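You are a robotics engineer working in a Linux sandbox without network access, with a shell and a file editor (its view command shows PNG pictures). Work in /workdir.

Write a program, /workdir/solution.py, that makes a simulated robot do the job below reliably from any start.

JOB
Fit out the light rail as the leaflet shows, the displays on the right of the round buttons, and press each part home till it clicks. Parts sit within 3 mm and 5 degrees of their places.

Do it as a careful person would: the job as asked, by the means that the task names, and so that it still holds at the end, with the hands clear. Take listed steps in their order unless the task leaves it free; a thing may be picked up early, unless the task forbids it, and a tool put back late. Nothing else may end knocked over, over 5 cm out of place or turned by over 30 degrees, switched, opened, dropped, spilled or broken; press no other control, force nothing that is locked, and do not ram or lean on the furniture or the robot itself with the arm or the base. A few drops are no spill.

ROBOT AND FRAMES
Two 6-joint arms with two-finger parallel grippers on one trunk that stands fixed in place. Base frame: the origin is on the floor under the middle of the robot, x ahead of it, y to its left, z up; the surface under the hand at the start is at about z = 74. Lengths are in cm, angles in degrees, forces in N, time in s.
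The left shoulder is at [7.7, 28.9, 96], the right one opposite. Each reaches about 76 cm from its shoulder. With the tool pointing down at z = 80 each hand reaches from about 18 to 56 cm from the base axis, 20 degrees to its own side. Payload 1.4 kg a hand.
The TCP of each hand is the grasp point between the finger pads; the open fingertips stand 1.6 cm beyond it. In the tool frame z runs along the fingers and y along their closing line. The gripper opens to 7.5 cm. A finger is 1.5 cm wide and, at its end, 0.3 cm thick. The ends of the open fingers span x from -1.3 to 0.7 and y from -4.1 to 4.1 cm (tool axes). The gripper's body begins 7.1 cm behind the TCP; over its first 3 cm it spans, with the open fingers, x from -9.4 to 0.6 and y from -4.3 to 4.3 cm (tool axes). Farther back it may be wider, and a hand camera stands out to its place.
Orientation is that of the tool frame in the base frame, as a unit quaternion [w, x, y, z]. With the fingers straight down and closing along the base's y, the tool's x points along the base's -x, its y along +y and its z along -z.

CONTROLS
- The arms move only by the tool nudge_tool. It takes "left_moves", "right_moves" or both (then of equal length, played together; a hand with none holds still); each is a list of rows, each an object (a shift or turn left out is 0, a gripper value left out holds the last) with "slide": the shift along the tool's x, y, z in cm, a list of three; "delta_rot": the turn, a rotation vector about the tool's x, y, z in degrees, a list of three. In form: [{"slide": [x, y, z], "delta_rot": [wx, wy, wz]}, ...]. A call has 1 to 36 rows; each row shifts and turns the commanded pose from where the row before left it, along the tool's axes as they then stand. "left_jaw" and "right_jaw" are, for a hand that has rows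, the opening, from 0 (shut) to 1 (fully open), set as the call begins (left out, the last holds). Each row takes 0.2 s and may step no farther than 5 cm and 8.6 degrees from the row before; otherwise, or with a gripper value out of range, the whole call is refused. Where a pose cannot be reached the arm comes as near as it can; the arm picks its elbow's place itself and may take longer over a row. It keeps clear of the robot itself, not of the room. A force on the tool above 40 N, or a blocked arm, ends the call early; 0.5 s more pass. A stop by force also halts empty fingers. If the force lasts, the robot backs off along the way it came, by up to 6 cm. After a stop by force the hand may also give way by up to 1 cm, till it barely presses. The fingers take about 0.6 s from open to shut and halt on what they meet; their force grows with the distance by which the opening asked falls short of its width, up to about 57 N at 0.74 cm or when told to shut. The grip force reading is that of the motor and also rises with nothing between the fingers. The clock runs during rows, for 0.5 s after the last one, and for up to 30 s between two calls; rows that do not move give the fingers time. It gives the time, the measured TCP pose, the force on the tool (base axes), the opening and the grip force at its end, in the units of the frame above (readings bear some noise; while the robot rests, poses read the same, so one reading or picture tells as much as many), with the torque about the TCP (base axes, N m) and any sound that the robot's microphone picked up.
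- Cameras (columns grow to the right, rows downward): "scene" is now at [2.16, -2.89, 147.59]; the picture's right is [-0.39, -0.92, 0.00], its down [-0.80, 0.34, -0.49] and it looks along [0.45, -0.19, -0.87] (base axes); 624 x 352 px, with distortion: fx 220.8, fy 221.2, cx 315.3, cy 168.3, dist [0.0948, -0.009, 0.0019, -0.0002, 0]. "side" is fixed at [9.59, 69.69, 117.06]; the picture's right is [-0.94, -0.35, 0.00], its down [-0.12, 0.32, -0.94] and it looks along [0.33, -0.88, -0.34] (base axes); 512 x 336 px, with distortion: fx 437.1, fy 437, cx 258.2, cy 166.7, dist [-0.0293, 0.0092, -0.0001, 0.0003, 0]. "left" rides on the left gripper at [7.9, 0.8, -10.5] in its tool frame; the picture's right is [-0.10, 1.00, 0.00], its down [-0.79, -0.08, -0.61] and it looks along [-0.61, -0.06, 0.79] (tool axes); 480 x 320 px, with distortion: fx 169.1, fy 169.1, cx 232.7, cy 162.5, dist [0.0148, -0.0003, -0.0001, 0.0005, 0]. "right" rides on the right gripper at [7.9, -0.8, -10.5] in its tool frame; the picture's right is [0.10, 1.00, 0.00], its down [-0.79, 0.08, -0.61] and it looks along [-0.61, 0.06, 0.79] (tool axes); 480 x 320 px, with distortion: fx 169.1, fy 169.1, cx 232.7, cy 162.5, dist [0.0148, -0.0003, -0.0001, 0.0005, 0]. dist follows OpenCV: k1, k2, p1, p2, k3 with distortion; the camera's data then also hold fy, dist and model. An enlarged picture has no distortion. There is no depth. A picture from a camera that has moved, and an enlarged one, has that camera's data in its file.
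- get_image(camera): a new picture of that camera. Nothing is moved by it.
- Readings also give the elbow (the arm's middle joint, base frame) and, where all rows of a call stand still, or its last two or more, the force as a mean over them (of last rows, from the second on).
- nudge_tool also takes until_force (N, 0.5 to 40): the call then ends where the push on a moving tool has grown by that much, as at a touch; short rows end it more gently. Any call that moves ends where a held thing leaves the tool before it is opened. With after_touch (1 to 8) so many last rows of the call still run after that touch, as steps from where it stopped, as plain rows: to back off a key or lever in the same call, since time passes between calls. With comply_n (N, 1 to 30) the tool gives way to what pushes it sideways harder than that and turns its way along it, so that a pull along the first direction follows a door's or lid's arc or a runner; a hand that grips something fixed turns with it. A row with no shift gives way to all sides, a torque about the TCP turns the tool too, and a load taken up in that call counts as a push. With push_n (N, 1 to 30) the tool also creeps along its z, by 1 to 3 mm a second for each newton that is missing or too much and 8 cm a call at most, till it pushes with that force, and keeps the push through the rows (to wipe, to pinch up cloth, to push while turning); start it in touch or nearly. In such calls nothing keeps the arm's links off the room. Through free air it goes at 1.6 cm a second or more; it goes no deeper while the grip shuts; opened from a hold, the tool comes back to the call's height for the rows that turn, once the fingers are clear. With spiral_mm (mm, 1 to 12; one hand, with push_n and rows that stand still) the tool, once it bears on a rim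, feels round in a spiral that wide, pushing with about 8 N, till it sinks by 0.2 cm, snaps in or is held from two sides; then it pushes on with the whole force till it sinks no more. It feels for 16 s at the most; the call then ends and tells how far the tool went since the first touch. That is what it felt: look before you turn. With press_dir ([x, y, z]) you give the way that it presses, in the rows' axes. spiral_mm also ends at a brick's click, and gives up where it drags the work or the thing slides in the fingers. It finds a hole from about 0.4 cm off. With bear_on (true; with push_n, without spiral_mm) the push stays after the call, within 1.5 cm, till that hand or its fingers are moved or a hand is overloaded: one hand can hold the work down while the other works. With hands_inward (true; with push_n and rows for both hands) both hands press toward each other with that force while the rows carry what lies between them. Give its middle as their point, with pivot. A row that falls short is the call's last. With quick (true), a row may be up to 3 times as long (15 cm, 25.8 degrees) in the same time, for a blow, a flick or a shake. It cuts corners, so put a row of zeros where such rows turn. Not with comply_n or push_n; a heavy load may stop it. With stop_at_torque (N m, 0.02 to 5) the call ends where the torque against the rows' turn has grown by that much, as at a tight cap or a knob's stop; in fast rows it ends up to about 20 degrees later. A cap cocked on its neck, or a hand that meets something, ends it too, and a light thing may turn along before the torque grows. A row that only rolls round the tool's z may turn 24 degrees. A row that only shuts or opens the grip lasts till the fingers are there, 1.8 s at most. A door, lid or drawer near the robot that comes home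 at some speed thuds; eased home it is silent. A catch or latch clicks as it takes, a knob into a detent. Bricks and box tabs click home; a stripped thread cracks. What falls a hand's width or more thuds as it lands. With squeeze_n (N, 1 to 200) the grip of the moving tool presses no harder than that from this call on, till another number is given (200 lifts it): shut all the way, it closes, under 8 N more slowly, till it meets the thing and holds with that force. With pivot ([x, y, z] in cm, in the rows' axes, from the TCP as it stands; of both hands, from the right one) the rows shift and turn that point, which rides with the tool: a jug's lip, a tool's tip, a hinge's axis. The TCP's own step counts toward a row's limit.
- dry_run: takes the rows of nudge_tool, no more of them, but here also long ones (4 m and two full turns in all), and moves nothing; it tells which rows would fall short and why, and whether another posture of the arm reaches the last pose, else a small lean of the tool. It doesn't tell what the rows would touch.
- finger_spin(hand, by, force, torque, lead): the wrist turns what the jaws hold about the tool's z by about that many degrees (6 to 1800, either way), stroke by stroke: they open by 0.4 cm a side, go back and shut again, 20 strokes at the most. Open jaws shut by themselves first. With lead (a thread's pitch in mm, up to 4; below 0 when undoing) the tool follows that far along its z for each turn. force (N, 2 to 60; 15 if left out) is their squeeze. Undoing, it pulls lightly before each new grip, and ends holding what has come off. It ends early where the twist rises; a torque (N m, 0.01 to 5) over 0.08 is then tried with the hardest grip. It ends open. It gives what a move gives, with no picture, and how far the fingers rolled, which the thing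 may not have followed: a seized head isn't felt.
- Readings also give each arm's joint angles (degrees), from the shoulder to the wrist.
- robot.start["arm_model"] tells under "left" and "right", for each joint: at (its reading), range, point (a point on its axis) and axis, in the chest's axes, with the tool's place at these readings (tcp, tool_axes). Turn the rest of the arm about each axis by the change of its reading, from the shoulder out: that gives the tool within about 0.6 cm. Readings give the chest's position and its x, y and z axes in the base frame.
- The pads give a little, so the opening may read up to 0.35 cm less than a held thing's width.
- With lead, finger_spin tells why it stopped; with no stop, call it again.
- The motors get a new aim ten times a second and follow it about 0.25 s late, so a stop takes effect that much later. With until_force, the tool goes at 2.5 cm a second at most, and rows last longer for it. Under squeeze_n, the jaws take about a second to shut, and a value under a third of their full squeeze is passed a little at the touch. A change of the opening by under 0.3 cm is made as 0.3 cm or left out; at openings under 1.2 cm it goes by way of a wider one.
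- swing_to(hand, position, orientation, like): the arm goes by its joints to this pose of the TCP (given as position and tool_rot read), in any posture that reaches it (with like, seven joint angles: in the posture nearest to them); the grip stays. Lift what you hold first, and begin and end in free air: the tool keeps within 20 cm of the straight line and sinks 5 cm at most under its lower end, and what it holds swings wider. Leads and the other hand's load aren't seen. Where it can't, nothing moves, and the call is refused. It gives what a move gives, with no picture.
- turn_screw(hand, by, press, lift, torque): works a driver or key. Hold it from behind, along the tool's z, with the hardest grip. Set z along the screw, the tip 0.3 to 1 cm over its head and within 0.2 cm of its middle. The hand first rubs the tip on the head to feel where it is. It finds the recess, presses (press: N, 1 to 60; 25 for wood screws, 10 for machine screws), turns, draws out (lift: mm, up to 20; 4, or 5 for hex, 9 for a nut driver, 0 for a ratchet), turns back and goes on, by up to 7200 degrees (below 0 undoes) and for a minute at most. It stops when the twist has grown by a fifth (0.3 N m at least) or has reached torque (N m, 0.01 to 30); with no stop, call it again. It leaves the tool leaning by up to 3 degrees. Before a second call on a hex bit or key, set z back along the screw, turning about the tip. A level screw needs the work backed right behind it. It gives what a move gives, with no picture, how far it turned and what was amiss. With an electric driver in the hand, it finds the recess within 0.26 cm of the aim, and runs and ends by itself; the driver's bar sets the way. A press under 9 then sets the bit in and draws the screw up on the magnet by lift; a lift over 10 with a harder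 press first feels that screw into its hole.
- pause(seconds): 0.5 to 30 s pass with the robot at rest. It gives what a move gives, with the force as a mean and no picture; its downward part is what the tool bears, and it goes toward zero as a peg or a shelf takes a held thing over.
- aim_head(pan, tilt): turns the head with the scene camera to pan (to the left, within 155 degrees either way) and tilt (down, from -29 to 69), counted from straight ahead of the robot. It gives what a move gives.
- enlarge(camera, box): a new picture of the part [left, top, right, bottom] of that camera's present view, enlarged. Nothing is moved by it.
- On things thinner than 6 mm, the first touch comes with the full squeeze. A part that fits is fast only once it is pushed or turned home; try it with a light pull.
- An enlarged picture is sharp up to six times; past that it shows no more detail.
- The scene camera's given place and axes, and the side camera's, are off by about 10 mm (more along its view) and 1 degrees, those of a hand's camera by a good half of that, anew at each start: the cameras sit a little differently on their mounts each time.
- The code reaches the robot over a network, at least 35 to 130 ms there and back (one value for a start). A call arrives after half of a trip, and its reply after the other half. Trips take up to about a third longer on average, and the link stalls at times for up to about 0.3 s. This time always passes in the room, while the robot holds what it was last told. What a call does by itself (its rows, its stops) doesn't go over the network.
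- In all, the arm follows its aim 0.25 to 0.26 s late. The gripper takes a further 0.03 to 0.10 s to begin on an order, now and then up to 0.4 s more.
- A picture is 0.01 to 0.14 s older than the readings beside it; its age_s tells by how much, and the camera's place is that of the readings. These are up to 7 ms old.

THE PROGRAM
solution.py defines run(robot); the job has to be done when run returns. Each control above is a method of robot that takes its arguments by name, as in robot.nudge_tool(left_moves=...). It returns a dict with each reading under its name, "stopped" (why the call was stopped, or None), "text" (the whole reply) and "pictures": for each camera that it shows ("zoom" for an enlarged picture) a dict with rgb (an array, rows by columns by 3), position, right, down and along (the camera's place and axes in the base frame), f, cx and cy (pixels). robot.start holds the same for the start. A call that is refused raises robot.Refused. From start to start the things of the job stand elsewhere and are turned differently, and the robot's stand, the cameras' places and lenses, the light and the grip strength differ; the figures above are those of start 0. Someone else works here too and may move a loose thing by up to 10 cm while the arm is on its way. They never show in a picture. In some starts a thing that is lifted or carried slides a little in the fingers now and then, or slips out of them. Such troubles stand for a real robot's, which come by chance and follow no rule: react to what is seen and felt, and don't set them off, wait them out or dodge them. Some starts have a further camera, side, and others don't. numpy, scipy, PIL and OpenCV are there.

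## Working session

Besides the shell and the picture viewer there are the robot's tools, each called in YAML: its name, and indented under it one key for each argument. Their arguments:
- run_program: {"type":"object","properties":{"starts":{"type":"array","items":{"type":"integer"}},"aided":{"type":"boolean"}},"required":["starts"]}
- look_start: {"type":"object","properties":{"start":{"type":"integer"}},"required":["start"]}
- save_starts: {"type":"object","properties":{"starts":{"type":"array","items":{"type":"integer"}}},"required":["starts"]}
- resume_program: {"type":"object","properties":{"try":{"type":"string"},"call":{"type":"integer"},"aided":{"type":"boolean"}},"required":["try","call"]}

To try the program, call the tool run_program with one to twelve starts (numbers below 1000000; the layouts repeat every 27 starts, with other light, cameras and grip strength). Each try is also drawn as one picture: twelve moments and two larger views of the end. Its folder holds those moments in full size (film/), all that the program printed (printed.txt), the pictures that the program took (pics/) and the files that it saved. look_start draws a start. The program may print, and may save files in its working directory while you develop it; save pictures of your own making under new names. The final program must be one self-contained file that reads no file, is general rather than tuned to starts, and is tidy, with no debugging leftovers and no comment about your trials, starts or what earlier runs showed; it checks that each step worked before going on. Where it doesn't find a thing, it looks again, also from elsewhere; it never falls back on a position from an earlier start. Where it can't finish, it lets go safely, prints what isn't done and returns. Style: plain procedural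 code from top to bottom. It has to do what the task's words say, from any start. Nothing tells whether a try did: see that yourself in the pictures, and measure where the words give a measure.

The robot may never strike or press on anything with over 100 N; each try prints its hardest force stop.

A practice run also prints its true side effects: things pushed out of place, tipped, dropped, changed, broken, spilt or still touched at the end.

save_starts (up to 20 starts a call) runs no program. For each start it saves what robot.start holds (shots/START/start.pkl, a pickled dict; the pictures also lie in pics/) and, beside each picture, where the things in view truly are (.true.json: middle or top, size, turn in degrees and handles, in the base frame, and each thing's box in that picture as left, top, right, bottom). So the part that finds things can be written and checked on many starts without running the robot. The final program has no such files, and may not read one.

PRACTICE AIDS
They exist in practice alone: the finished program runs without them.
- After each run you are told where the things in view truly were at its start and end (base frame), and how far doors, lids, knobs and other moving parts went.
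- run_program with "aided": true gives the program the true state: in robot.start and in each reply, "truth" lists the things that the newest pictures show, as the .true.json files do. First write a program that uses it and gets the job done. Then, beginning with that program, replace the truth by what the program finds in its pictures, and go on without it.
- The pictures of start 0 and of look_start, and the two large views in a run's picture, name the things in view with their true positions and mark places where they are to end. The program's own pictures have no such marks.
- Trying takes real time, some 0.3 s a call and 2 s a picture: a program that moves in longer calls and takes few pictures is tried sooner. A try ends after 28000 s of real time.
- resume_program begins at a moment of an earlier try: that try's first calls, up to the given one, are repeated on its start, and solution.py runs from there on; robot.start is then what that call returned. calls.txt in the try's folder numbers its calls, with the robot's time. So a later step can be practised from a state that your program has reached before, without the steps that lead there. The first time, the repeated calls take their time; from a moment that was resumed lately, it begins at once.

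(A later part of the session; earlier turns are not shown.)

```bash
cd /workdir; ls runs; cat > ml.py <<'E'
import cv2,numpy as np,sys,pickle,re
def mont(ims,out,cols,sc=1,labels=None):
    ims=[cv2.resize(np.ascontiguousarray(i),None,fx=sc,fy=sc,interpolation=cv2.INTER_CUBIC if sc>1 else cv2.INTER_AREA) for i in ims]
    H=max(i.shape[0] for i in ims);W=max(i.shape[1] for i in ims)
    M=np.zeros(((len(ims)+cols-1)//cols*H,cols*W,3),np.uint8)
    for k,i in enumerate(ims):
        if labels: cv2.putText(i,str(labels[k]),(3,14),0,0.45,(255,255,0),1)
        M[k//cols*H:k//cols*H+i.shape[0],k%cols*W:k%cols*W+i.shape[1]]=i
    cv2.imwrite(out,M[:,:,::-1])
if __name__=='__main__':
    L=[(i,l) for f in sys.argv[5:] for i,l in enumerate(pickle.load(open(f+'/log.pkl','rb'))) if re.search(sys.argv[4],l[0])]
    mont([l[2]['rgb'] for i,l in L],sys.argv[1],int(sys.argv[2]),float(sys.argv[3]),[f'{i} {l[0]}' for i,l in L])
E
python3 ml.py v/a.png 5 0.75 ' z$' runs/005_start0 runs/007_start10
```

```text
003_start0
004_start0
005_start0
005_start10
005_start16
005_start2Traceback (most recent call last):
  File "/workdir/ml.py", line 11, in <module>
    L=[(i,l) for f in sys.argv[5:] for i,l in enumerate(pickle.load(open(f+'/log.pkl','rb'))) if re.search(sys.argv[4],l[0])]
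                                                                    ~~~~^^^^^^^^^^^^^^^^^^^
FileNotFoundError: [Errno 2] No such file or directory: 'runs/007_start10/log.pkl'
```

View /workdir/v/a.png

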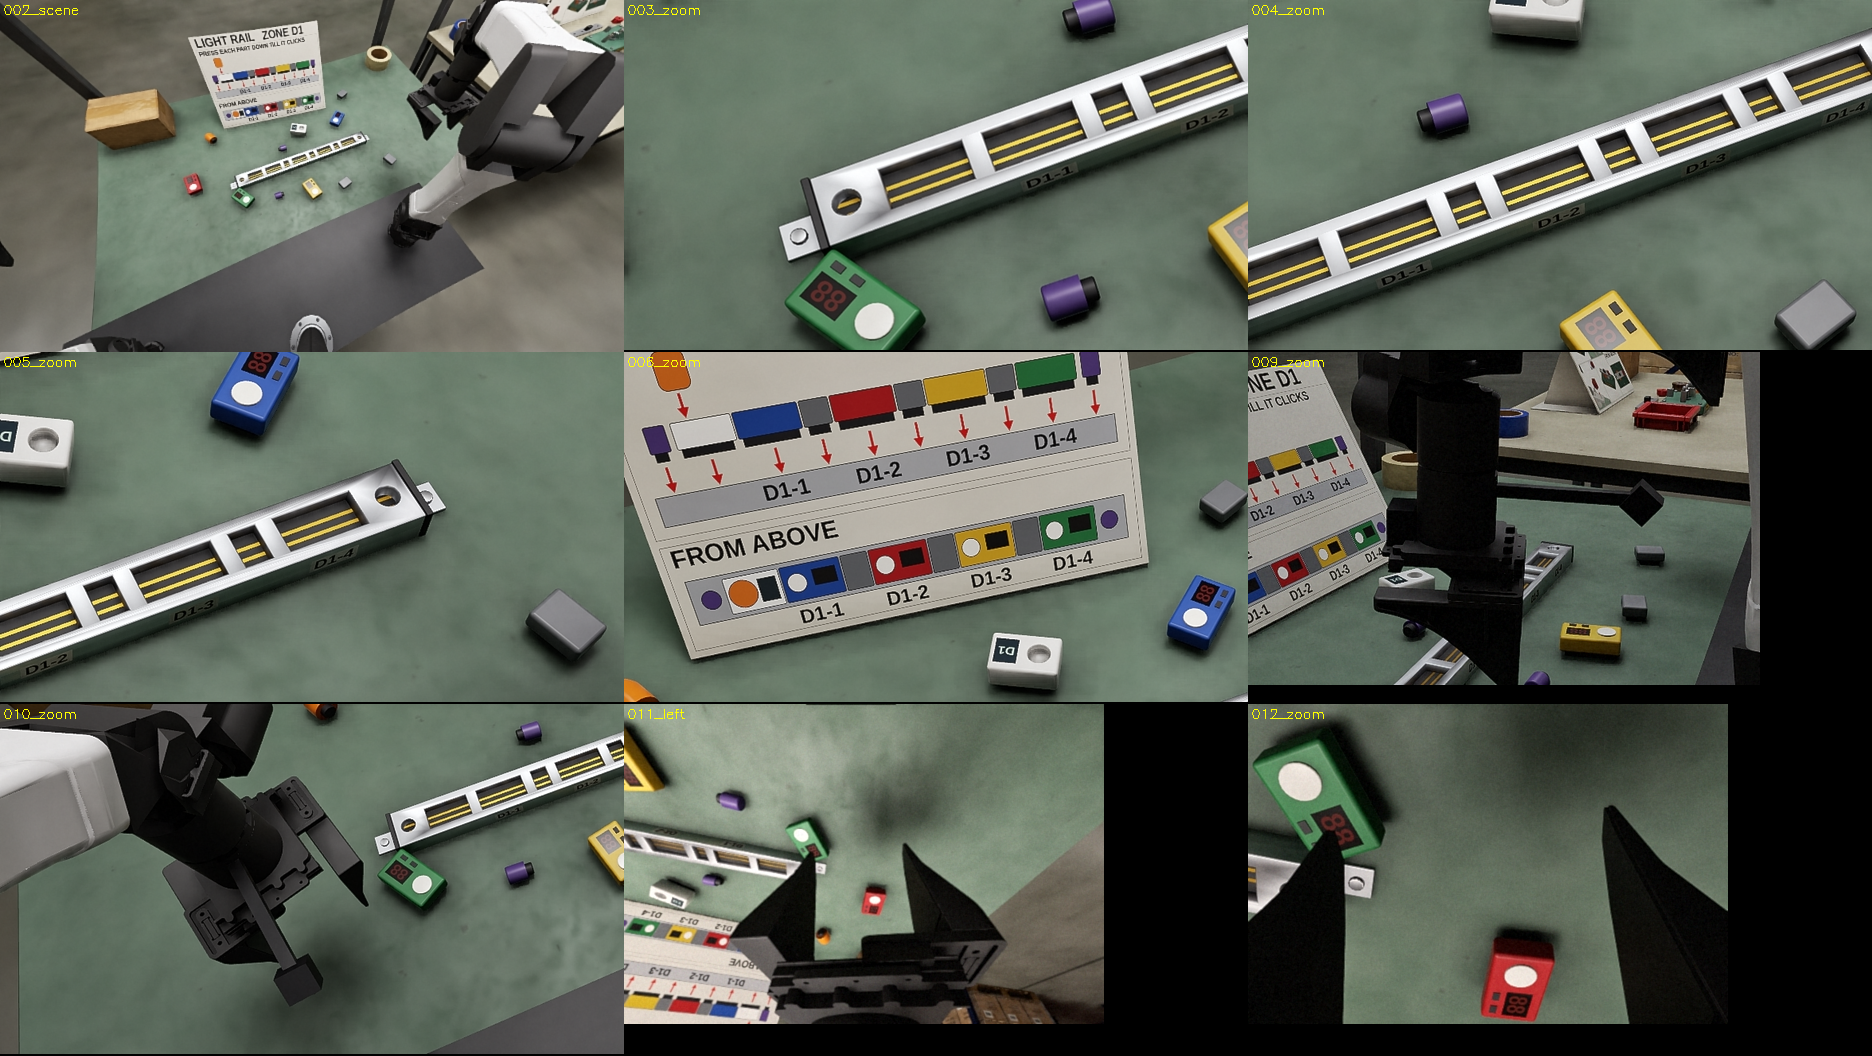

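```bash
cd /workdir; python3 ml.py v/a.png 5 0.75 ' z$' runs/005_start0 runs/005_start10; python3 ml.py v/b.png 4 0.75 'tile' runs/005_start16 runs/005_start10
```

```text
(no output)
```

View /workdir/v/a.png

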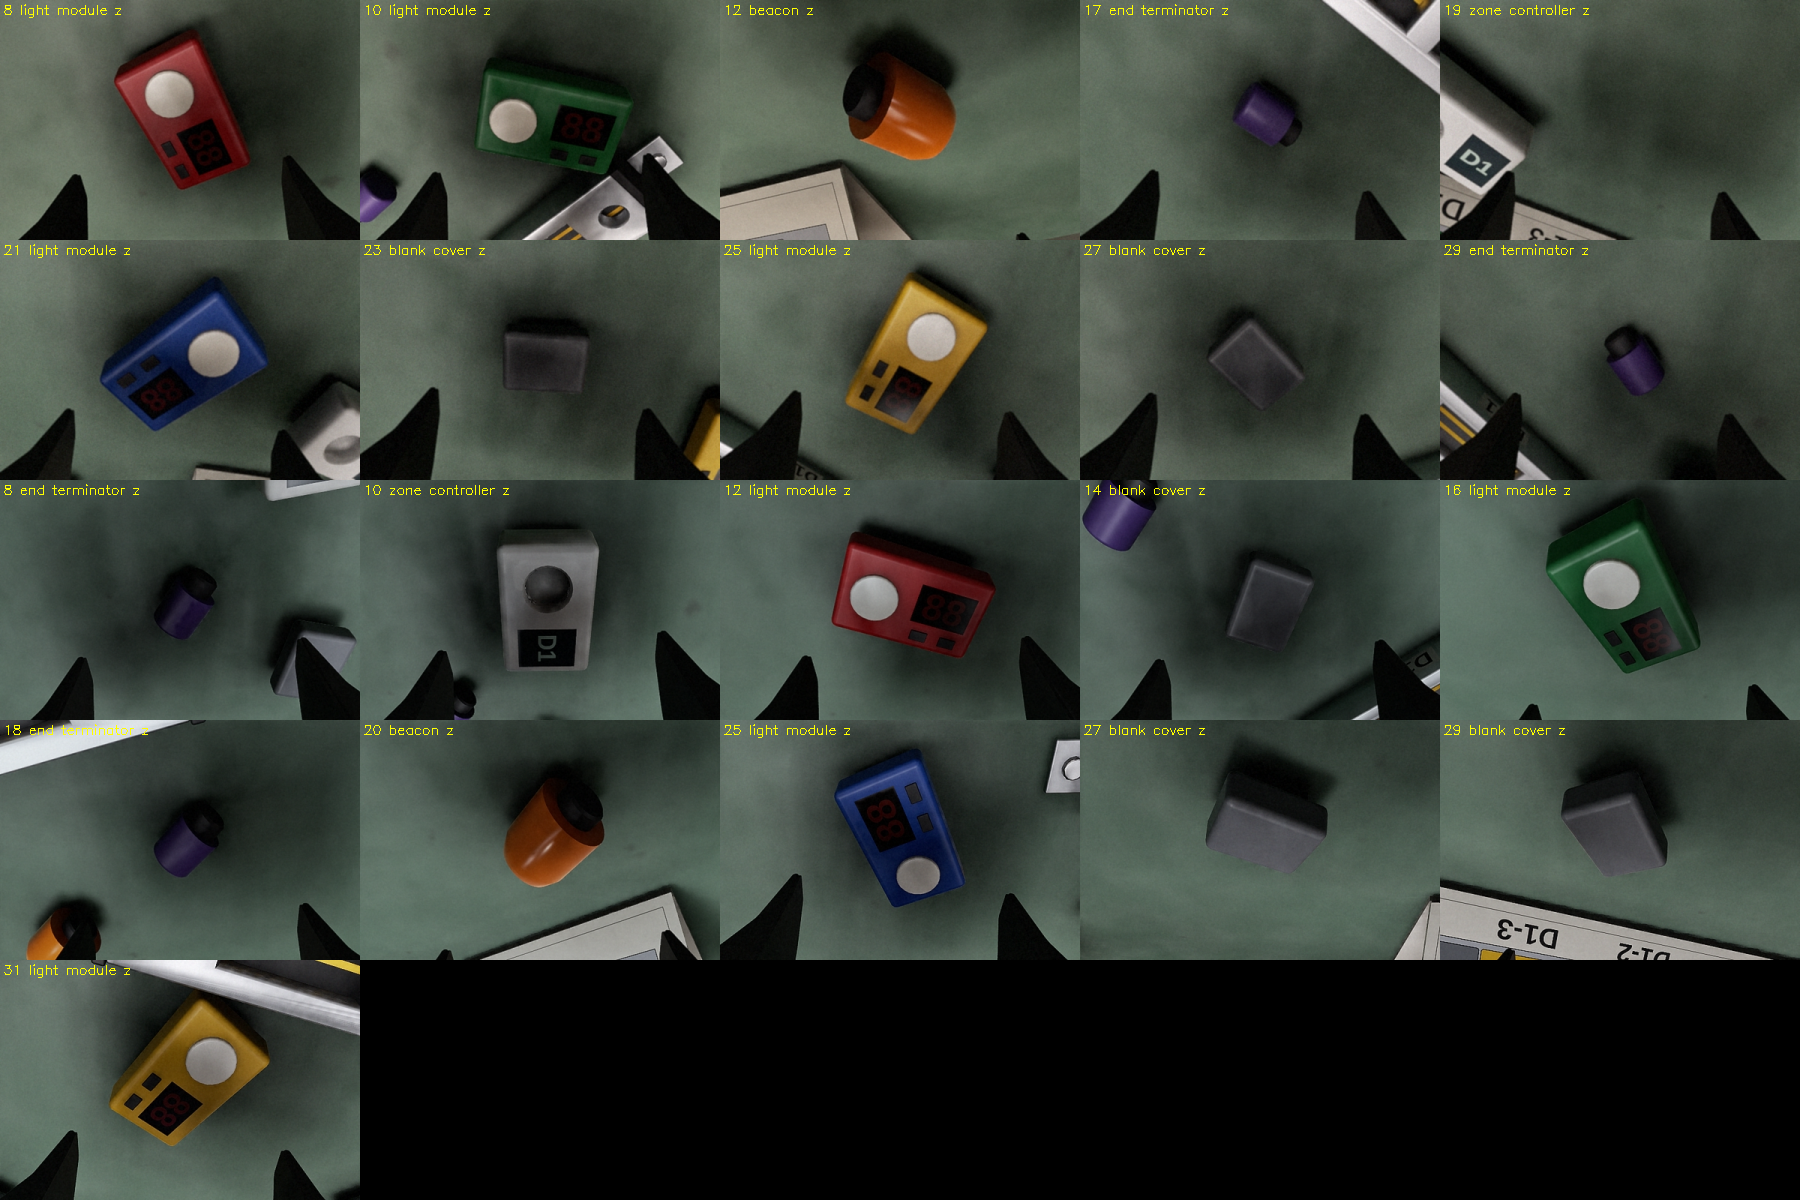

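View /workdir/v/b.png

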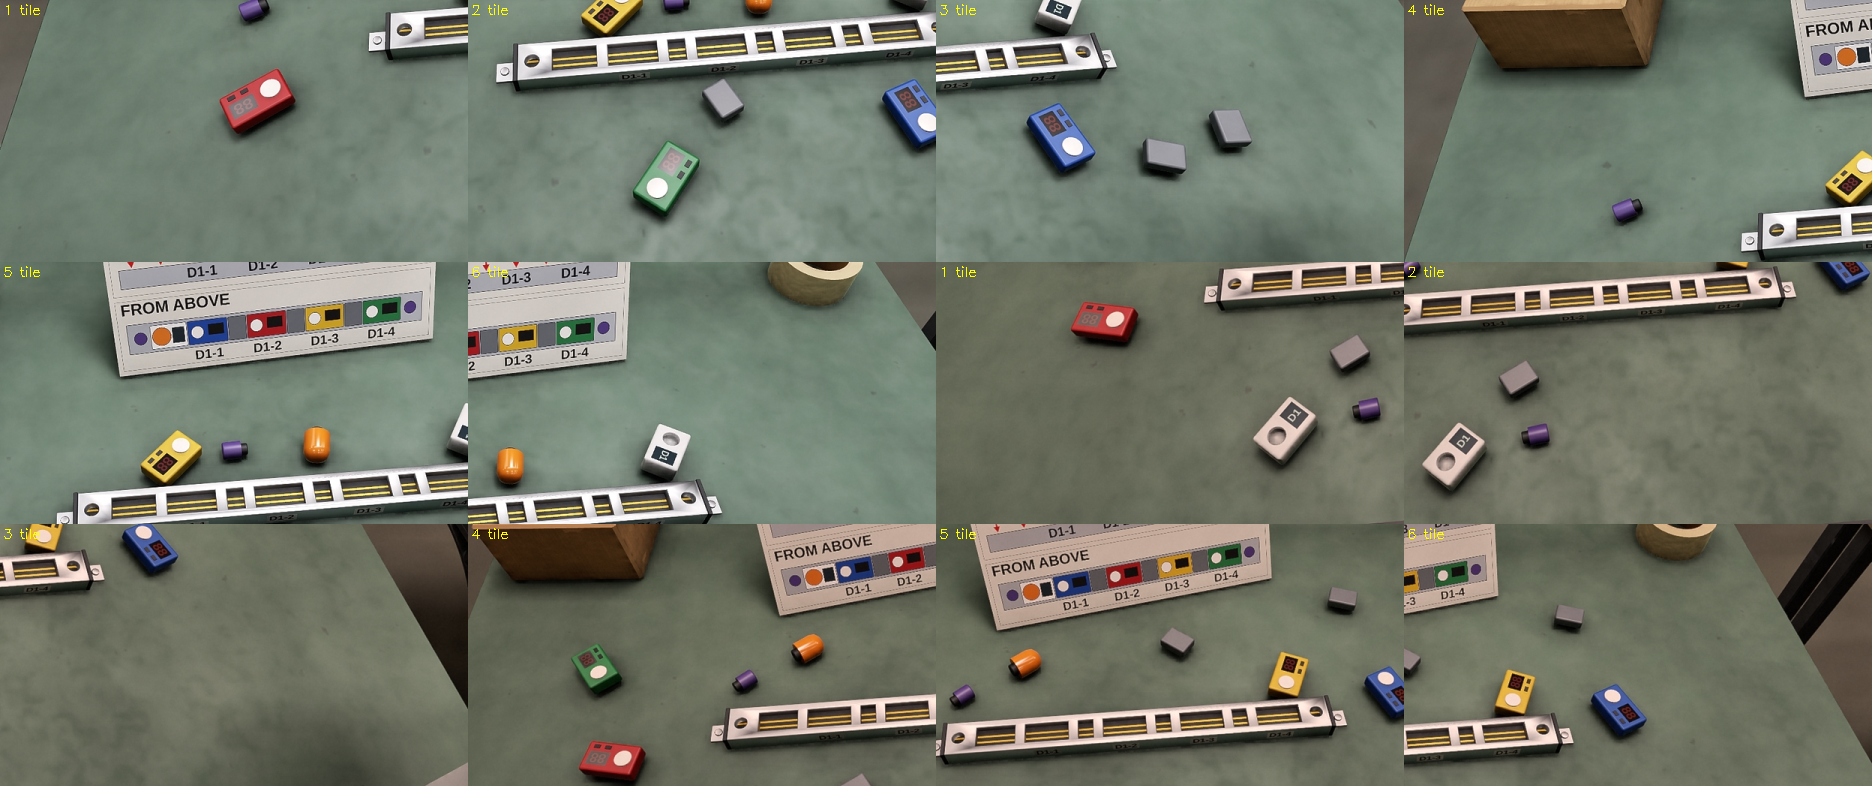

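```bash
cd /workdir; cat > c1.py <<'E'
import pickle,numpy as np,cv2
from ml import mont
ims=[]
for st,ids in ((0,(10,17,23,25,12)),(10,(2,10,14,16,29)),(16,(2,5)),(2,(2,12,14))):
    L=pickle.load(open(f'runs/005_start{st}/log.pkl','rb'))
    for i in ids:
        im=cv2.GaussianBlur(L[i][2]['rgb'].astype(np.float32),(0,0),1.0)+4
        l=np.log(im); a=l[...,0]-l[...,1]; b=l[...,2]-l[...,1]
        ma,mb=np.median(a),np.median(b); print(st,i,L[i][1],round(ma,3),round(mb,3),np.median(im[...,1]))
        a-=ma;b-=mb
        ims.append(cv2.resize(np.clip(np.dstack([128+a*300,128-(a+b)*150,128+b*300]),0,255).astype(np.uint8),(480,320)))
mont(ims,'v/a.png',5,0.75)
# chroma histogram
H=np.zeros((600,600))
for st in (0,2,10,16):
    for t in pickle.load(open(f'runs/005_start{st}/log.pkl','rb')):
        if not t[0].endswith(' z'): continue
        im=cv2.GaussianBlur(t[2]['rgb'].astype(np.float32),(0,0),1.0)+4
        l=np.log(im); a=l[...,0]-l[...,1]; b=l[...,2]-l[...,1]; a-=np.median(a); b-=np.median(b)
        H+=np.histogram2d(b.ravel(),a.ravel(),600,[[-3,3],[-3,3]])[0]
H=cv2.applyColorMap((np.log1p(H)*30).clip(0,255).astype(np.uint8),cv2.COLORMAP_INFERNO)
H[::100]=80;H[:,::100]=80
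cv2.imwrite('v/b.png',H)
E
python3 c1.py
```

```text
0 10 left -0.094 -0.158 69.986725
0 17 right -0.118 -0.153 80.50978
0 23 right -0.108 -0.14 74.450516
0 25 right -0.102 -0.144 84.1235
0 12 left -0.117 -0.178 98.64401
10 2 scene -0.021 -0.156 116.88669
10 10 left -0.165 -0.089 75.82683
10 14 left -0.175 -0.097 62.598366
10 16 left -0.186 -0.115 90.2532
10 29 right -0.158 -0.117 95.77266
16 2 scene -0.114 -0.093 139.2765
16 5 scene -0.123 -0.108 141.30383
2 2 scene -0.238 -0.041 121.47812
2 12 left -0.161 -0.105 68.25758
2 14 left -0.178 -0.125 87.87544
```

View /workdir/v/a.png

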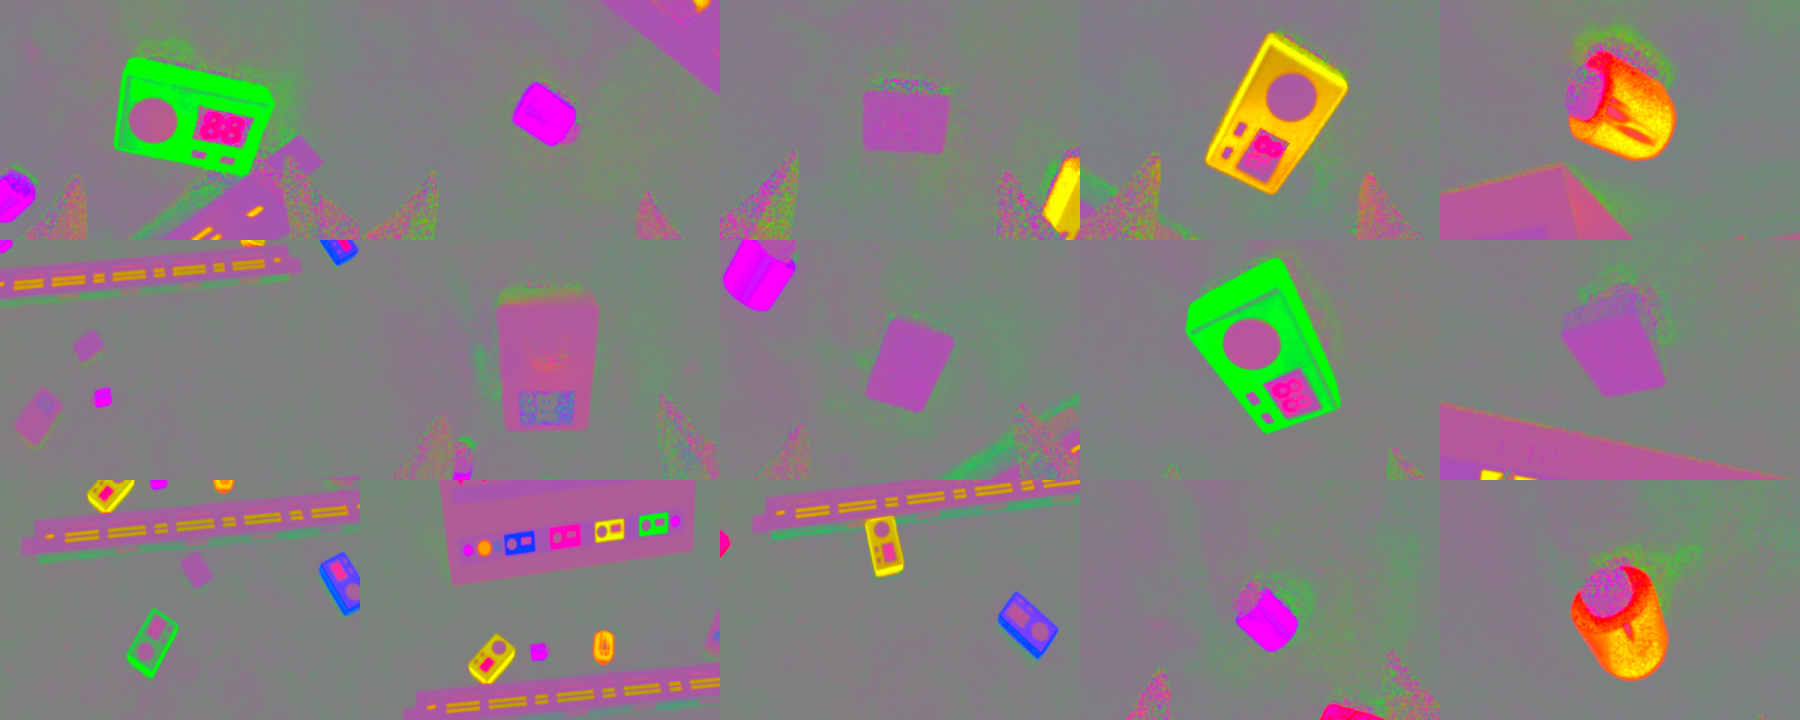

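View /workdir/v/b.png

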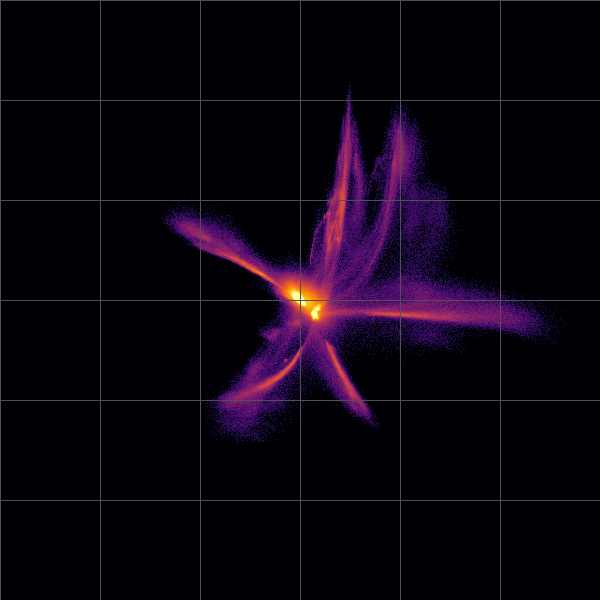

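```bash
cd /workdir; mkdir -p src; cat > src/p1_geom.py <<'E'
# ---------------------------------------------------------------- rigid motions

def turn(degrees):
    """Rotation matrix of a rotation vector given in degrees."""
    return Rotation.from_rotvec(np.radians(np.array(degrees, float))).as_matrix()


def frame(shift=(0, 0, 0), degrees=(0, 0, 0)):
    pose = np.eye(4)
    pose[:3, :3] = turn(degrees)
    pose[:3, 3] = shift
    return pose


def twist(pose):
    """Shift and rotation vector of a pose, as six numbers."""
    return np.r_[pose[:3, 3], np.degrees(Rotation.from_matrix(pose[:3, :3]).as_rotvec())]


def untwist(six):
    return frame(six[:3], six[3:])


def moved(pose, points):
    return np.asarray(points, float) @ pose[:3, :3].T + pose[:3, 3]


def raised(pose, height):
    return frame((0, 0, height)) @ pose


def heading(vector):
    return np.degrees(np.arctan2(vector[1], vector[0]))


def wrapped(degrees):
    return (degrees + 180) % 360 - 180


def ramp(value, zero, one):
    return np.clip((value - zero) / (one - zero), 0, 1)


def block(low, high, rounding=0.0):
    """Points whose convex hull is a box with rounded edges."""
    low, high = np.add(low, rounding), np.subtract(high, rounding)
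    corners = np.array(list(product(*zip(low, high))), float)
    if not rounding:
        return corners
    ways = np.array([w for w in product((-2, -1, 0, 1, 2), repeat=3) if max(map(abs, w)) == 2], float)
    ways /= norm(ways, axis=1, keepdims=True)
    middle = (low + high) / 2
    return np.array([c + rounding * w for c in corners for w in ways if np.all(w * (c - middle) >= 0)])


def lathe(profile, x=0.0, y=0.0):
    """Points whose convex hull is a body of revolution with this (radius, z) profile."""
    angles = np.linspace(0, 2 * np.pi, 36, endpoint=False)
    return np.array([(x + r * np.cos(a), y + r * np.sin(a), z) for r, z in profile for a in angles])


E
cat > src/p3_pic.py <<'E'
# ---------------------------------------------------------------- pictures and colours

HUES = {"red": (-22, 22), "purple": (42, 85), "blue": (100, 160), "green": (192, 240),
        "yellow": (-100, -71), "orange": (-69, -30)}
MAT_CHROMA = np.array([-0.16, -0.14])


def chroma(rgb):
    level = np.log(rgb + 4)
    return level[..., 0] - level[..., 1], level[..., 2] - level[..., 1]


def white_balance(mat_pixels):
    """Channel gains that give these pixels of the mat their known tint."""
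    red, blue = chroma(mat_pixels.astype(np.float32))
    gains = np.exp(MAT_CHROMA - [np.median(red), np.median(blue)])
    return np.array([gains[0], 1, gains[1]], np.float32)


def likeness(rgb, colour):
    """How much each white-balanced pixel looks like the colour, from 0 to 1."""
    red, blue = chroma(rgb)
    lit = ramp(rgb.max(axis=-1), 12, 26)
    if colour in HUES:
        low, high = HUES[colour]
        off = np.abs(wrapped(np.degrees(np.arctan2(blue, red)) - (low + high) / 2))
        weak, strong = (0.36, 0.52) if colour == "green" else (0.2, 0.4)
        return lit * ramp(off, (high - low) / 2 + 3, (high - low) / 2 - 3) * ramp(np.hypot(red, blue), weak, strong)
    if colour == "mat":
        return ramp(np.hypot(red - MAT_CHROMA[0], blue - MAT_CHROMA[1]), 0.14, 0.08)
    neutral = ramp(red + blue, -0.21, -0.11) * ramp(np.hypot(red, blue), 0.32, 0.2)
    return neutral if colour == "black" else neutral * lit


def camera_pose(picture):
    pose = frame(picture["position"])
    axes = np.array([picture["right"], picture["down"], picture["along"]], float).T
    pose[:3, :3] = Rotation.from_matrix(axes).as_matrix()
    return pose


def make_view(picture, pose, gains):
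    """An undistorted, white-balanced picture with its lens matrix and its camera's pose."""
    lens = np.array([[picture["f"], 0, picture["cx"]], [0, picture.get("fy", picture["f"]), picture["cy"]], [0, 0, 1.0]])
    lens[:2, 2] -= 0.5
    rgb = np.ascontiguousarray(picture["rgb"]).astype(np.float32)
    if picture.get("dist") is not None:
        rgb = cv2.undistort(rgb, lens, np.array(picture["dist"], float))
    return {"rgb": cv2.GaussianBlur(rgb, (0, 0), 0.7) * gains, "lens": lens, "pose": pose,
            "hidden": np.zeros(rgb.shape[:2], np.uint8)}


def project(view, points):
    """Pixels and depths of points."""
    local = moved(inv(view["pose"]), points)
    depth = local[..., 2]
    return (local / np.maximum(depth, 0.5)[..., None]) @ view["lens"][:2].T, depth


def rays(view, pixels):
    pixels = np.asarray(pixels, float)
    ones = np.ones(pixels.shape[:-1] + (1,))
    return np.concatenate([pixels, ones], axis=-1) @ inv(view["lens"]).T @ view["pose"][:3, :3].T


def on_level(view, pixels, z):
    """Where the pixels' rays meet the horizontal plane at z."""
    ways, eye = rays(view, pixels), view["pose"][:3, 3]
    return eye + ways * ((z - eye[2]) / np.minimum(ways[..., 2], -1e-3))[..., None]


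def sample(image, pixels):
    """Interpolated values of an image at a two-dimensional array of pixels."""
    return cv2.remap(image, pixels.astype(np.float32), None, cv2.INTER_LINEAR, borderMode=cv2.BORDER_REPLICATE)


def paint(mask, pixels, value=1, grow=0):
    """Fill the convex hull of the pixels, widened by grow."""
    hull = cv2.convexHull(np.round(np.clip(pixels, -5000, 5000) * 8).astype(np.int32))
    cv2.fillConvexPoly(mask, hull, value, cv2.LINE_8, 3)
    if grow >= 1:
        cv2.polylines(mask, [hull], True, value, int(2 * grow), cv2.LINE_8, 3)


def in_sight(view, pixels, border=3):
    height, width = view["hidden"].shape
    column, row = np.round(np.clip(pixels, -1, 9999)).astype(int).T
    inside = (column >= border) & (column < width - border) & (row >= border) & (row < height - border)
    return inside & (view["hidden"][row.clip(0, height - 1), column.clip(0, width - 1)] == 0)


def outline(view, cloud, spacing=5.0):
    """Evenly spaced points on a convex cloud's silhouette, and their outward normals in the picture."""
    pixels, depth = project(view, cloud)
    ring = cv2.convexHull(pixels.astype(np.float32), returnPoints=False).ravel()
    if depth.min() < 2 or len(ring) < 3:
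        return np.zeros((0, 3)), np.zeros((0, 2))
    ahead = np.roll(ring, -1)
    sides = pixels[ahead] - pixels[ring]
    lengths = norm(sides, axis=1) + 1e-9
    ends = np.cumsum(lengths)
    count = int(np.clip(ends[-1] / spacing, 12, 160))
    along = (np.arange(count) + 0.5) * ends[-1] / count
    side = np.searchsorted(ends, along)
    left = ((ends[side] - along) / lengths[side])[:, None]
    normals = sides[side] @ np.array([[0, -1], [1, 0]]) / lengths[side, None]
    return left * cloud[ring[side]] + (1 - left) * cloud[ahead[side]], normals


def find_edges(view, pixels, normals, kind, reach):
    """Offset along each normal of the likeliest edge of this kind, and its strength from 0 to 1.

    A kind is the colour inside and the colour outside the edge; None stands for any other.
    """
    offsets = np.arange(-reach - 4, reach + 5)
    lines = pixels[:, None] + offsets[None, :, None] * normals[:, None]
    across = (normals @ np.array([[0, -1], [1, 0]]))[:, None]
    rgb = sum(sample(view["rgb"], lines + k * across) for k in (-2, -1, 0, 1, 2)) / 5
    inner, outer = (rgb[:, :-6] + rgb[:, 1:-5]) / 2, (rgb[:, 5:-1] + rgb[:, 6:]) / 2
    step = rgb[:, 4:-2] - rgb[:, 2:-4]
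    level = step.mean(axis=2)
    tint = norm(step - level[..., None], axis=2)
    if kind[0] == "dark":
        score = np.maximum(level, 0) * likeness(outer, "grey") * ramp(outer[..., 2] / (inner[..., 2] + 4), 1.1, 1.6)
    elif kind[0] is None:
        score = np.hypot(level, 2 * tint) * np.maximum(likeness(outer, kind[1]) - likeness(inner, kind[1]), 0)
    else:
        inside, outside = likeness(inner, kind[0]), likeness(outer, kind[0])
        if kind[0] == "white":
            outside = outside * ramp(outer[..., 1] / (inner[..., 1] + 1), 0.3, 0.9)
        if kind[0] in ("white", "grey"):
            outside = outside * ramp(outer[..., 1] / (inner[..., 1] + 1), 2.4, 1.3)
        score = np.hypot(level, 4 * tint) * np.maximum(inside - outside, 0)
    offsets = offsets[3:-3]
    best = np.argmax((score * np.exp(-0.5 * (offsets / reach) ** 2))[:, 1:-1], axis=1) + 1
    before, peak, after = (score[np.arange(len(best)), best + k] for k in (-1, 0, 1))
    shift = np.clip(0.5 * (before - after) / np.minimum(before - 2 * peak + after, -1e-6), -1, 1)
    return offsets[best] + shift, ramp(peak, 2, 10)


E
cat > dev/hdr.py <<'E'
from itertools import product

import cv2
import numpy as np
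from numpy.linalg import inv, norm
from scipy.optimize import least_squares
from scipy.spatial.transform import Rotation
E
cat > g1.py <<'E'
import pickle
for f in ('dev/hdr.py','src/p1_geom.py','src/p3_pic.py'): exec(open(f).read())
from ml import mont
np.set_printoptions(precision=3,suppress=True,linewidth=170)
def feats(name,g,col):
    if name=='light module':
        h,r,bx,by,br,bz,x0,x1,y0,y1=g
        return [(block((-3.3,-2,1.8-.08-h),(3.3,2,1.72),r),(col,None)),(lathe([(br,1.72),(br,1.72+bz)],bx,by),(None,col)),(block((x0,y0,1.72),(x1,y1,1.73)),(None,col))]
    if name=='zone controller':
        h,r,bx,by,br,x0,x1,y0,y1=g
        return [(block((-3,-2,2.4-h),(3,2,2.4),r),('white',None)),(lathe([(br,2.4)],bx,by),('dark','grey')),(block((x0,y0,2.4),(x1,y1,2.41)),('dark','grey'))]
    if name=='blank cover':
        h,r=g; return [(block((-1.5,-2,1.4-h),(1.5,2,1.4),r),('grey',None))]
    if name=='end terminator':
        h,c=g; return [(lathe([(1.05,0),(1.05,h-c),(1.05-c,h)]),('purple',None))]
    if name=='beacon':
        z1,r1,z2,r2,r3=g; return [(lathe([(1.55,0),(r1,z1),(r2,z2),(r3,3.5)]),('orange',None))]
G={'light module':[1.7,.25,-1.7,0,1.15,.08,.1,2.7,-.6,1.3],'zone controller':[2.4,.25,-1.1,0,1.0,.7,2.6,-1.2,1.2],'blank cover':[1.4,.25],'end terminator':[2.2,.15],'beacon':[2.2,1.5,3.1,1.1,.5]}
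def outl(view,cloud):
    pixels,_=project(view,cloud); ring=cv2.convexHull(pixels.astype(np.float32),returnPoints=False).ravel()
    ahead=np.roll(ring,-1); sides=pixels[ahead]-pixels[ring]; lengths=norm(sides,axis=1)+1e-9; ends=np.cumsum(lengths)
    count=int(np.clip(ends[-1]/4,12,200)); along=(np.arange(count)+.5)*ends[-1]/count; side=np.searchsorted(ends,along)
    left=((ends[side]-along)/lengths[side])[:,None]
    return (left,ring[side],ahead[side]),sides[side]@np.array([[0,-1],[1,0]])/lengths[side,None]
def pts(c,k): return k[0]*c[k[1]]+(1-k[0])*c[k[2]]
if __name__=='__main__':
  ims=[]
  for name in G:
    V=[]
    for st in (0,2,10,16):
        L=pickle.load(open(f'runs/005_start{st}/log.pkl','rb'))
        for tag,cam,p,r,tr in L:
            if tag!=name+' z':continue
            tr=tr['things'] if isinstance(tr,dict) else tr
            c=[t for t in tr if t['name']==name and norm(np.array(t['centre'][:2])-r[cam+'_position'][:2])<1]
            if not c: continue
            t=c[0]; v=make_view(p,camera_pose(p),white_balance(p['rgb']))
            col={'zone controller':'white','blank cover':'grey','end terminator':'purple','beacon':'orange'}.get(name) or max(('red','green','blue','yellow'),key=lambda k:likeness(v['rgb'][80:240,160:320],k).sum())
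            m=(cv2.blur(likeness(v['rgb'],col),(5,5))>.6).astype(np.uint8); n,lab,stt,cen=cv2.connectedComponentsWithStats(m)
            k=max(range(1,n),key=lambda k:stt[k,4]*np.exp(-norm(cen[k]-[240,160])**2/5000))
            T=frame(t['centre'],(0,0,t['yaw']))
            if t['tilt']:
                T=T@frame(degrees=(0,90,0))
            T=T@frame((0,0,.8-t['size'][2]/2))
            mid=moved(T,[0,0,(t['size'][2]-.8)/2]); T[:3,3]+=on_level(v,cen[k],mid[2])-mid
            if t['tilt']:
                h=t['size'][2]-.8
                a,b=[sample(v['rgb'],project(v,moved(T,[[[0,0,z]]]))[0]).mean() for z in (-.6,h+.6)]
                if b<a*.7: print('flip',name,st); T=T@frame((0,0,h),(0,180,0))
            V.append([v,T,col])
    g=np.array(G[name]); g0=g.copy()
    for it,reach in enumerate((20,14,8,5,3,3,3)):
        D=[]
        for v,T,col in V:
            d=[]
            for c,kind in feats(name,g,col):
                k,nn=outl(v,moved(T,c)); px,_=project(v,moved(T,pts(c,k))); o,w=find_edges(v,px,nn,kind,reach)
                d.append((k,nn,px+nn*o[:,None],w*in_sight(v,px)))
            D.append(d)
        def res(x):
            gg=x[:len(g)]; F=feats(name,gg,None); out=[(gg-g0)*(300 if it<3 else 3)]
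            for j,((v,T,col),d) in enumerate(zip(V,D)):
                e=x[len(g)+6*j:][:6]; out.append(e*[1,1,1,.3,.3,.3]); TT=T@untwist(e)
                for (c,_),(k,nn,tg,w) in zip(F,d): out.append(w*((project(v,moved(TT,pts(c,k)))[0]-tg)*nn).sum(1))
            return np.concatenate(out)
        s=least_squares(res,np.r_[g,np.zeros(6*len(V))],loss='cauchy',f_scale=max(.6,reach/6),max_nfev=8)
        g=s.x[:len(g)]
        for j in range(len(V)): V[j][1]=V[j][1]@untwist(s.x[len(g)+6*j:][:6])
    print(name,len(V),g,np.median(abs(s.fun)))
    for (v,T,col),d in list(zip(V,D))[:3]:
        im=np.clip(v['rgb']*1.6,0,255).astype(np.uint8).copy()
        for (c,_),(k,nn,tg,w) in zip(feats(name,g,col),d):
            for u,ww in zip(project(v,moved(T,pts(c,k)))[0],w): cv2.circle(im,tuple(np.round(u).astype(int)),1,(0,255,255) if ww>.5 else (255,0,255),-1)
        ims.append(im[:,70:410])
  mont(ims,'v/a.png',5,1)
E
time python3 g1.py
```

```text
light module 16 [ 1.874  0.32  -1.708 -0.006  1.031  0.149  0.109  2.692 -0.588  1.197] 0.14659048732689478
zone controller 2 [ 1.721  0.314 -1.184  0.015  1.018  0.626  2.597 -1.285  1.292] 0.08024414724193649
blank cover 10 [1.046 0.523] 0.7672213613726878
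flip end terminator 16
end terminator 8 [2.249 0.043] 0.22677955307181516
flip beacon 16
beacon 4 [2.536 1.559 3.206 1.337 0.5  ] 0.098252379313027
real	0m39.413s
user	0m51.591s
sys	0m0.363s
```

View /workdir/v/a.png

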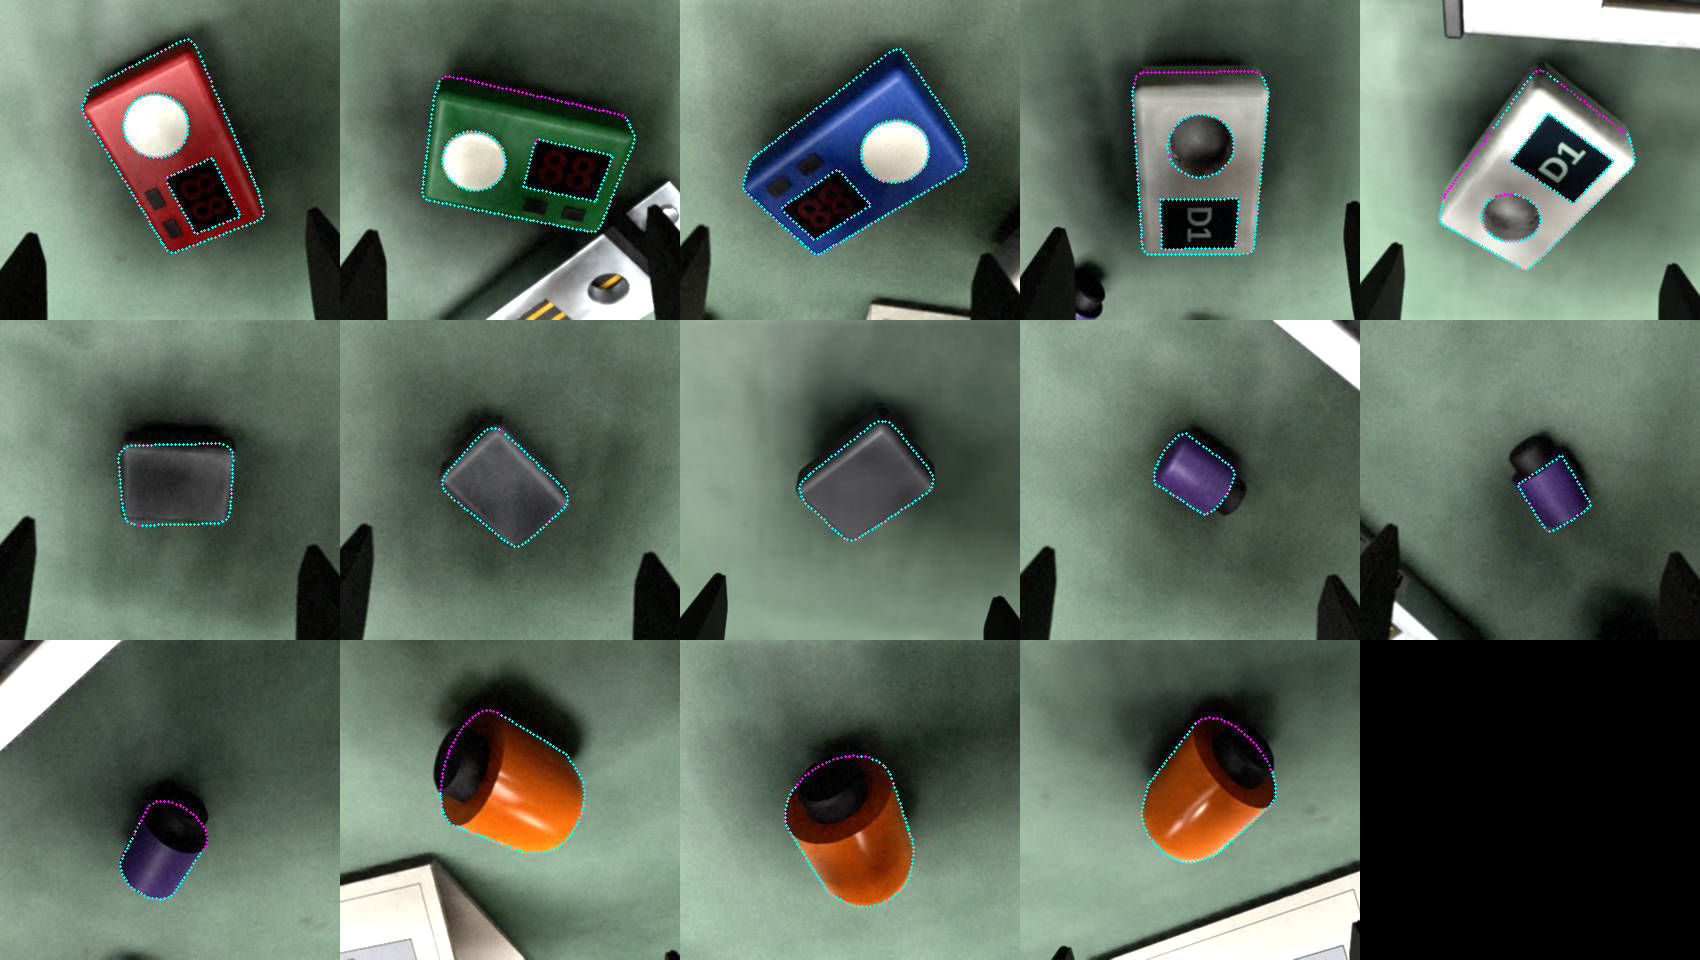

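```bash
cd /workdir; cat > g2.py <<'E'
from g1 import *
G['light module']=[1.7,.3,-1.7,0,1.03,.12,.1,2.7,-.6,1.2]
out={};ims=[]
for st in (0,2,10,16):
    L=pickle.load(open(f'runs/005_start{st}/log.pkl','rb'))
    tr=L[0][4]; tr=tr['things'] if isinstance(tr,dict) else tr
    gains=white_balance(L[2][2]['rgb']); C=camera_pose(L[0][2])
    V=[make_view(l[2],C,gains) for l in L[1:7]]
    obs=[]
    for t in tr:
        if t['name']!='light module':continue
        for v in V:
            u,_=project(v,np.array(t['centre']))
            if 55<u[0]<570 and 50<u[1]<300:
                x,y=u.astype(int); sub=v['rgb'][y-50:y+50,x-55:x+55]
                col=max(('red','green','blue','yellow'),key=lambda k:likeness(sub,k).sum())
                obs.append((v,frame(np.array(t['centre'])-[0,0,.5],(0,0,t['yaw'])),col))
    for reach in (30,20,12,6,3,3):
        D=[]
        for v,T,col in obs:
            v['pose']=C
            for c,kind in feats('light module',G['light module'],col)[:1 if reach>15 else 3]:
                P,nn=outline(v,moved(T,c)); px,_=project(v,P); o,w=find_edges(v,px,nn,kind,reach); D.append((v,P,nn,px+nn*o[:,None],w))
        def res(e):
            return np.concatenate([e*2]+[w*((project(dict(v,pose=C@untwist(e)),P)[0]-tg)*nn).sum(1) for v,P,nn,tg,w in D])
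        s=least_squares(res,np.zeros(6),loss='cauchy',f_scale=max(1,reach/5)); C=C@untwist(s.x)
    print(st,len(obs),twist(inv(camera_pose(L[0][2]))@C),np.median(abs(s.fun)))
    for v in V:v['pose']=C
    out[st]=V
    X,Y=np.meshgrid(np.arange(56,40,-.04),np.arange(28,-46,-.04),indexing='ij'); P=np.dstack([X,Y,X*0+76.4]); M=np.zeros(P.shape,np.float32)
    for v in V:
        u,_=project(v,P); ok=(u[...,0]>0)&(u[...,0]<623)&(u[...,1]>0)&(u[...,1]<349); M[ok]=sample(v['rgb'],u)[ok]
    ims.append(M.clip(0,255).astype(np.uint8))
pickle.dump(out,open('dev/scenecal.pkl','wb'))
mont(ims[:4],'v/a.png',1)
E
python3 g2.py
```

```text
0 6 [-0.557  0.34   2.512 -0.837  1.373 -0.129] 0.25188417044667033
2 5 [-10.372 -17.677   3.414 -12.842   5.293  -1.387] 0.0
10 5 [ 0.439  0.359  0.158 -0.848 -0.244  0.052] 0.2477953197336683
16 4 [-0.29  -1.175  1.082  0.254 -0.27   0.356] 0.25188816814216897
```

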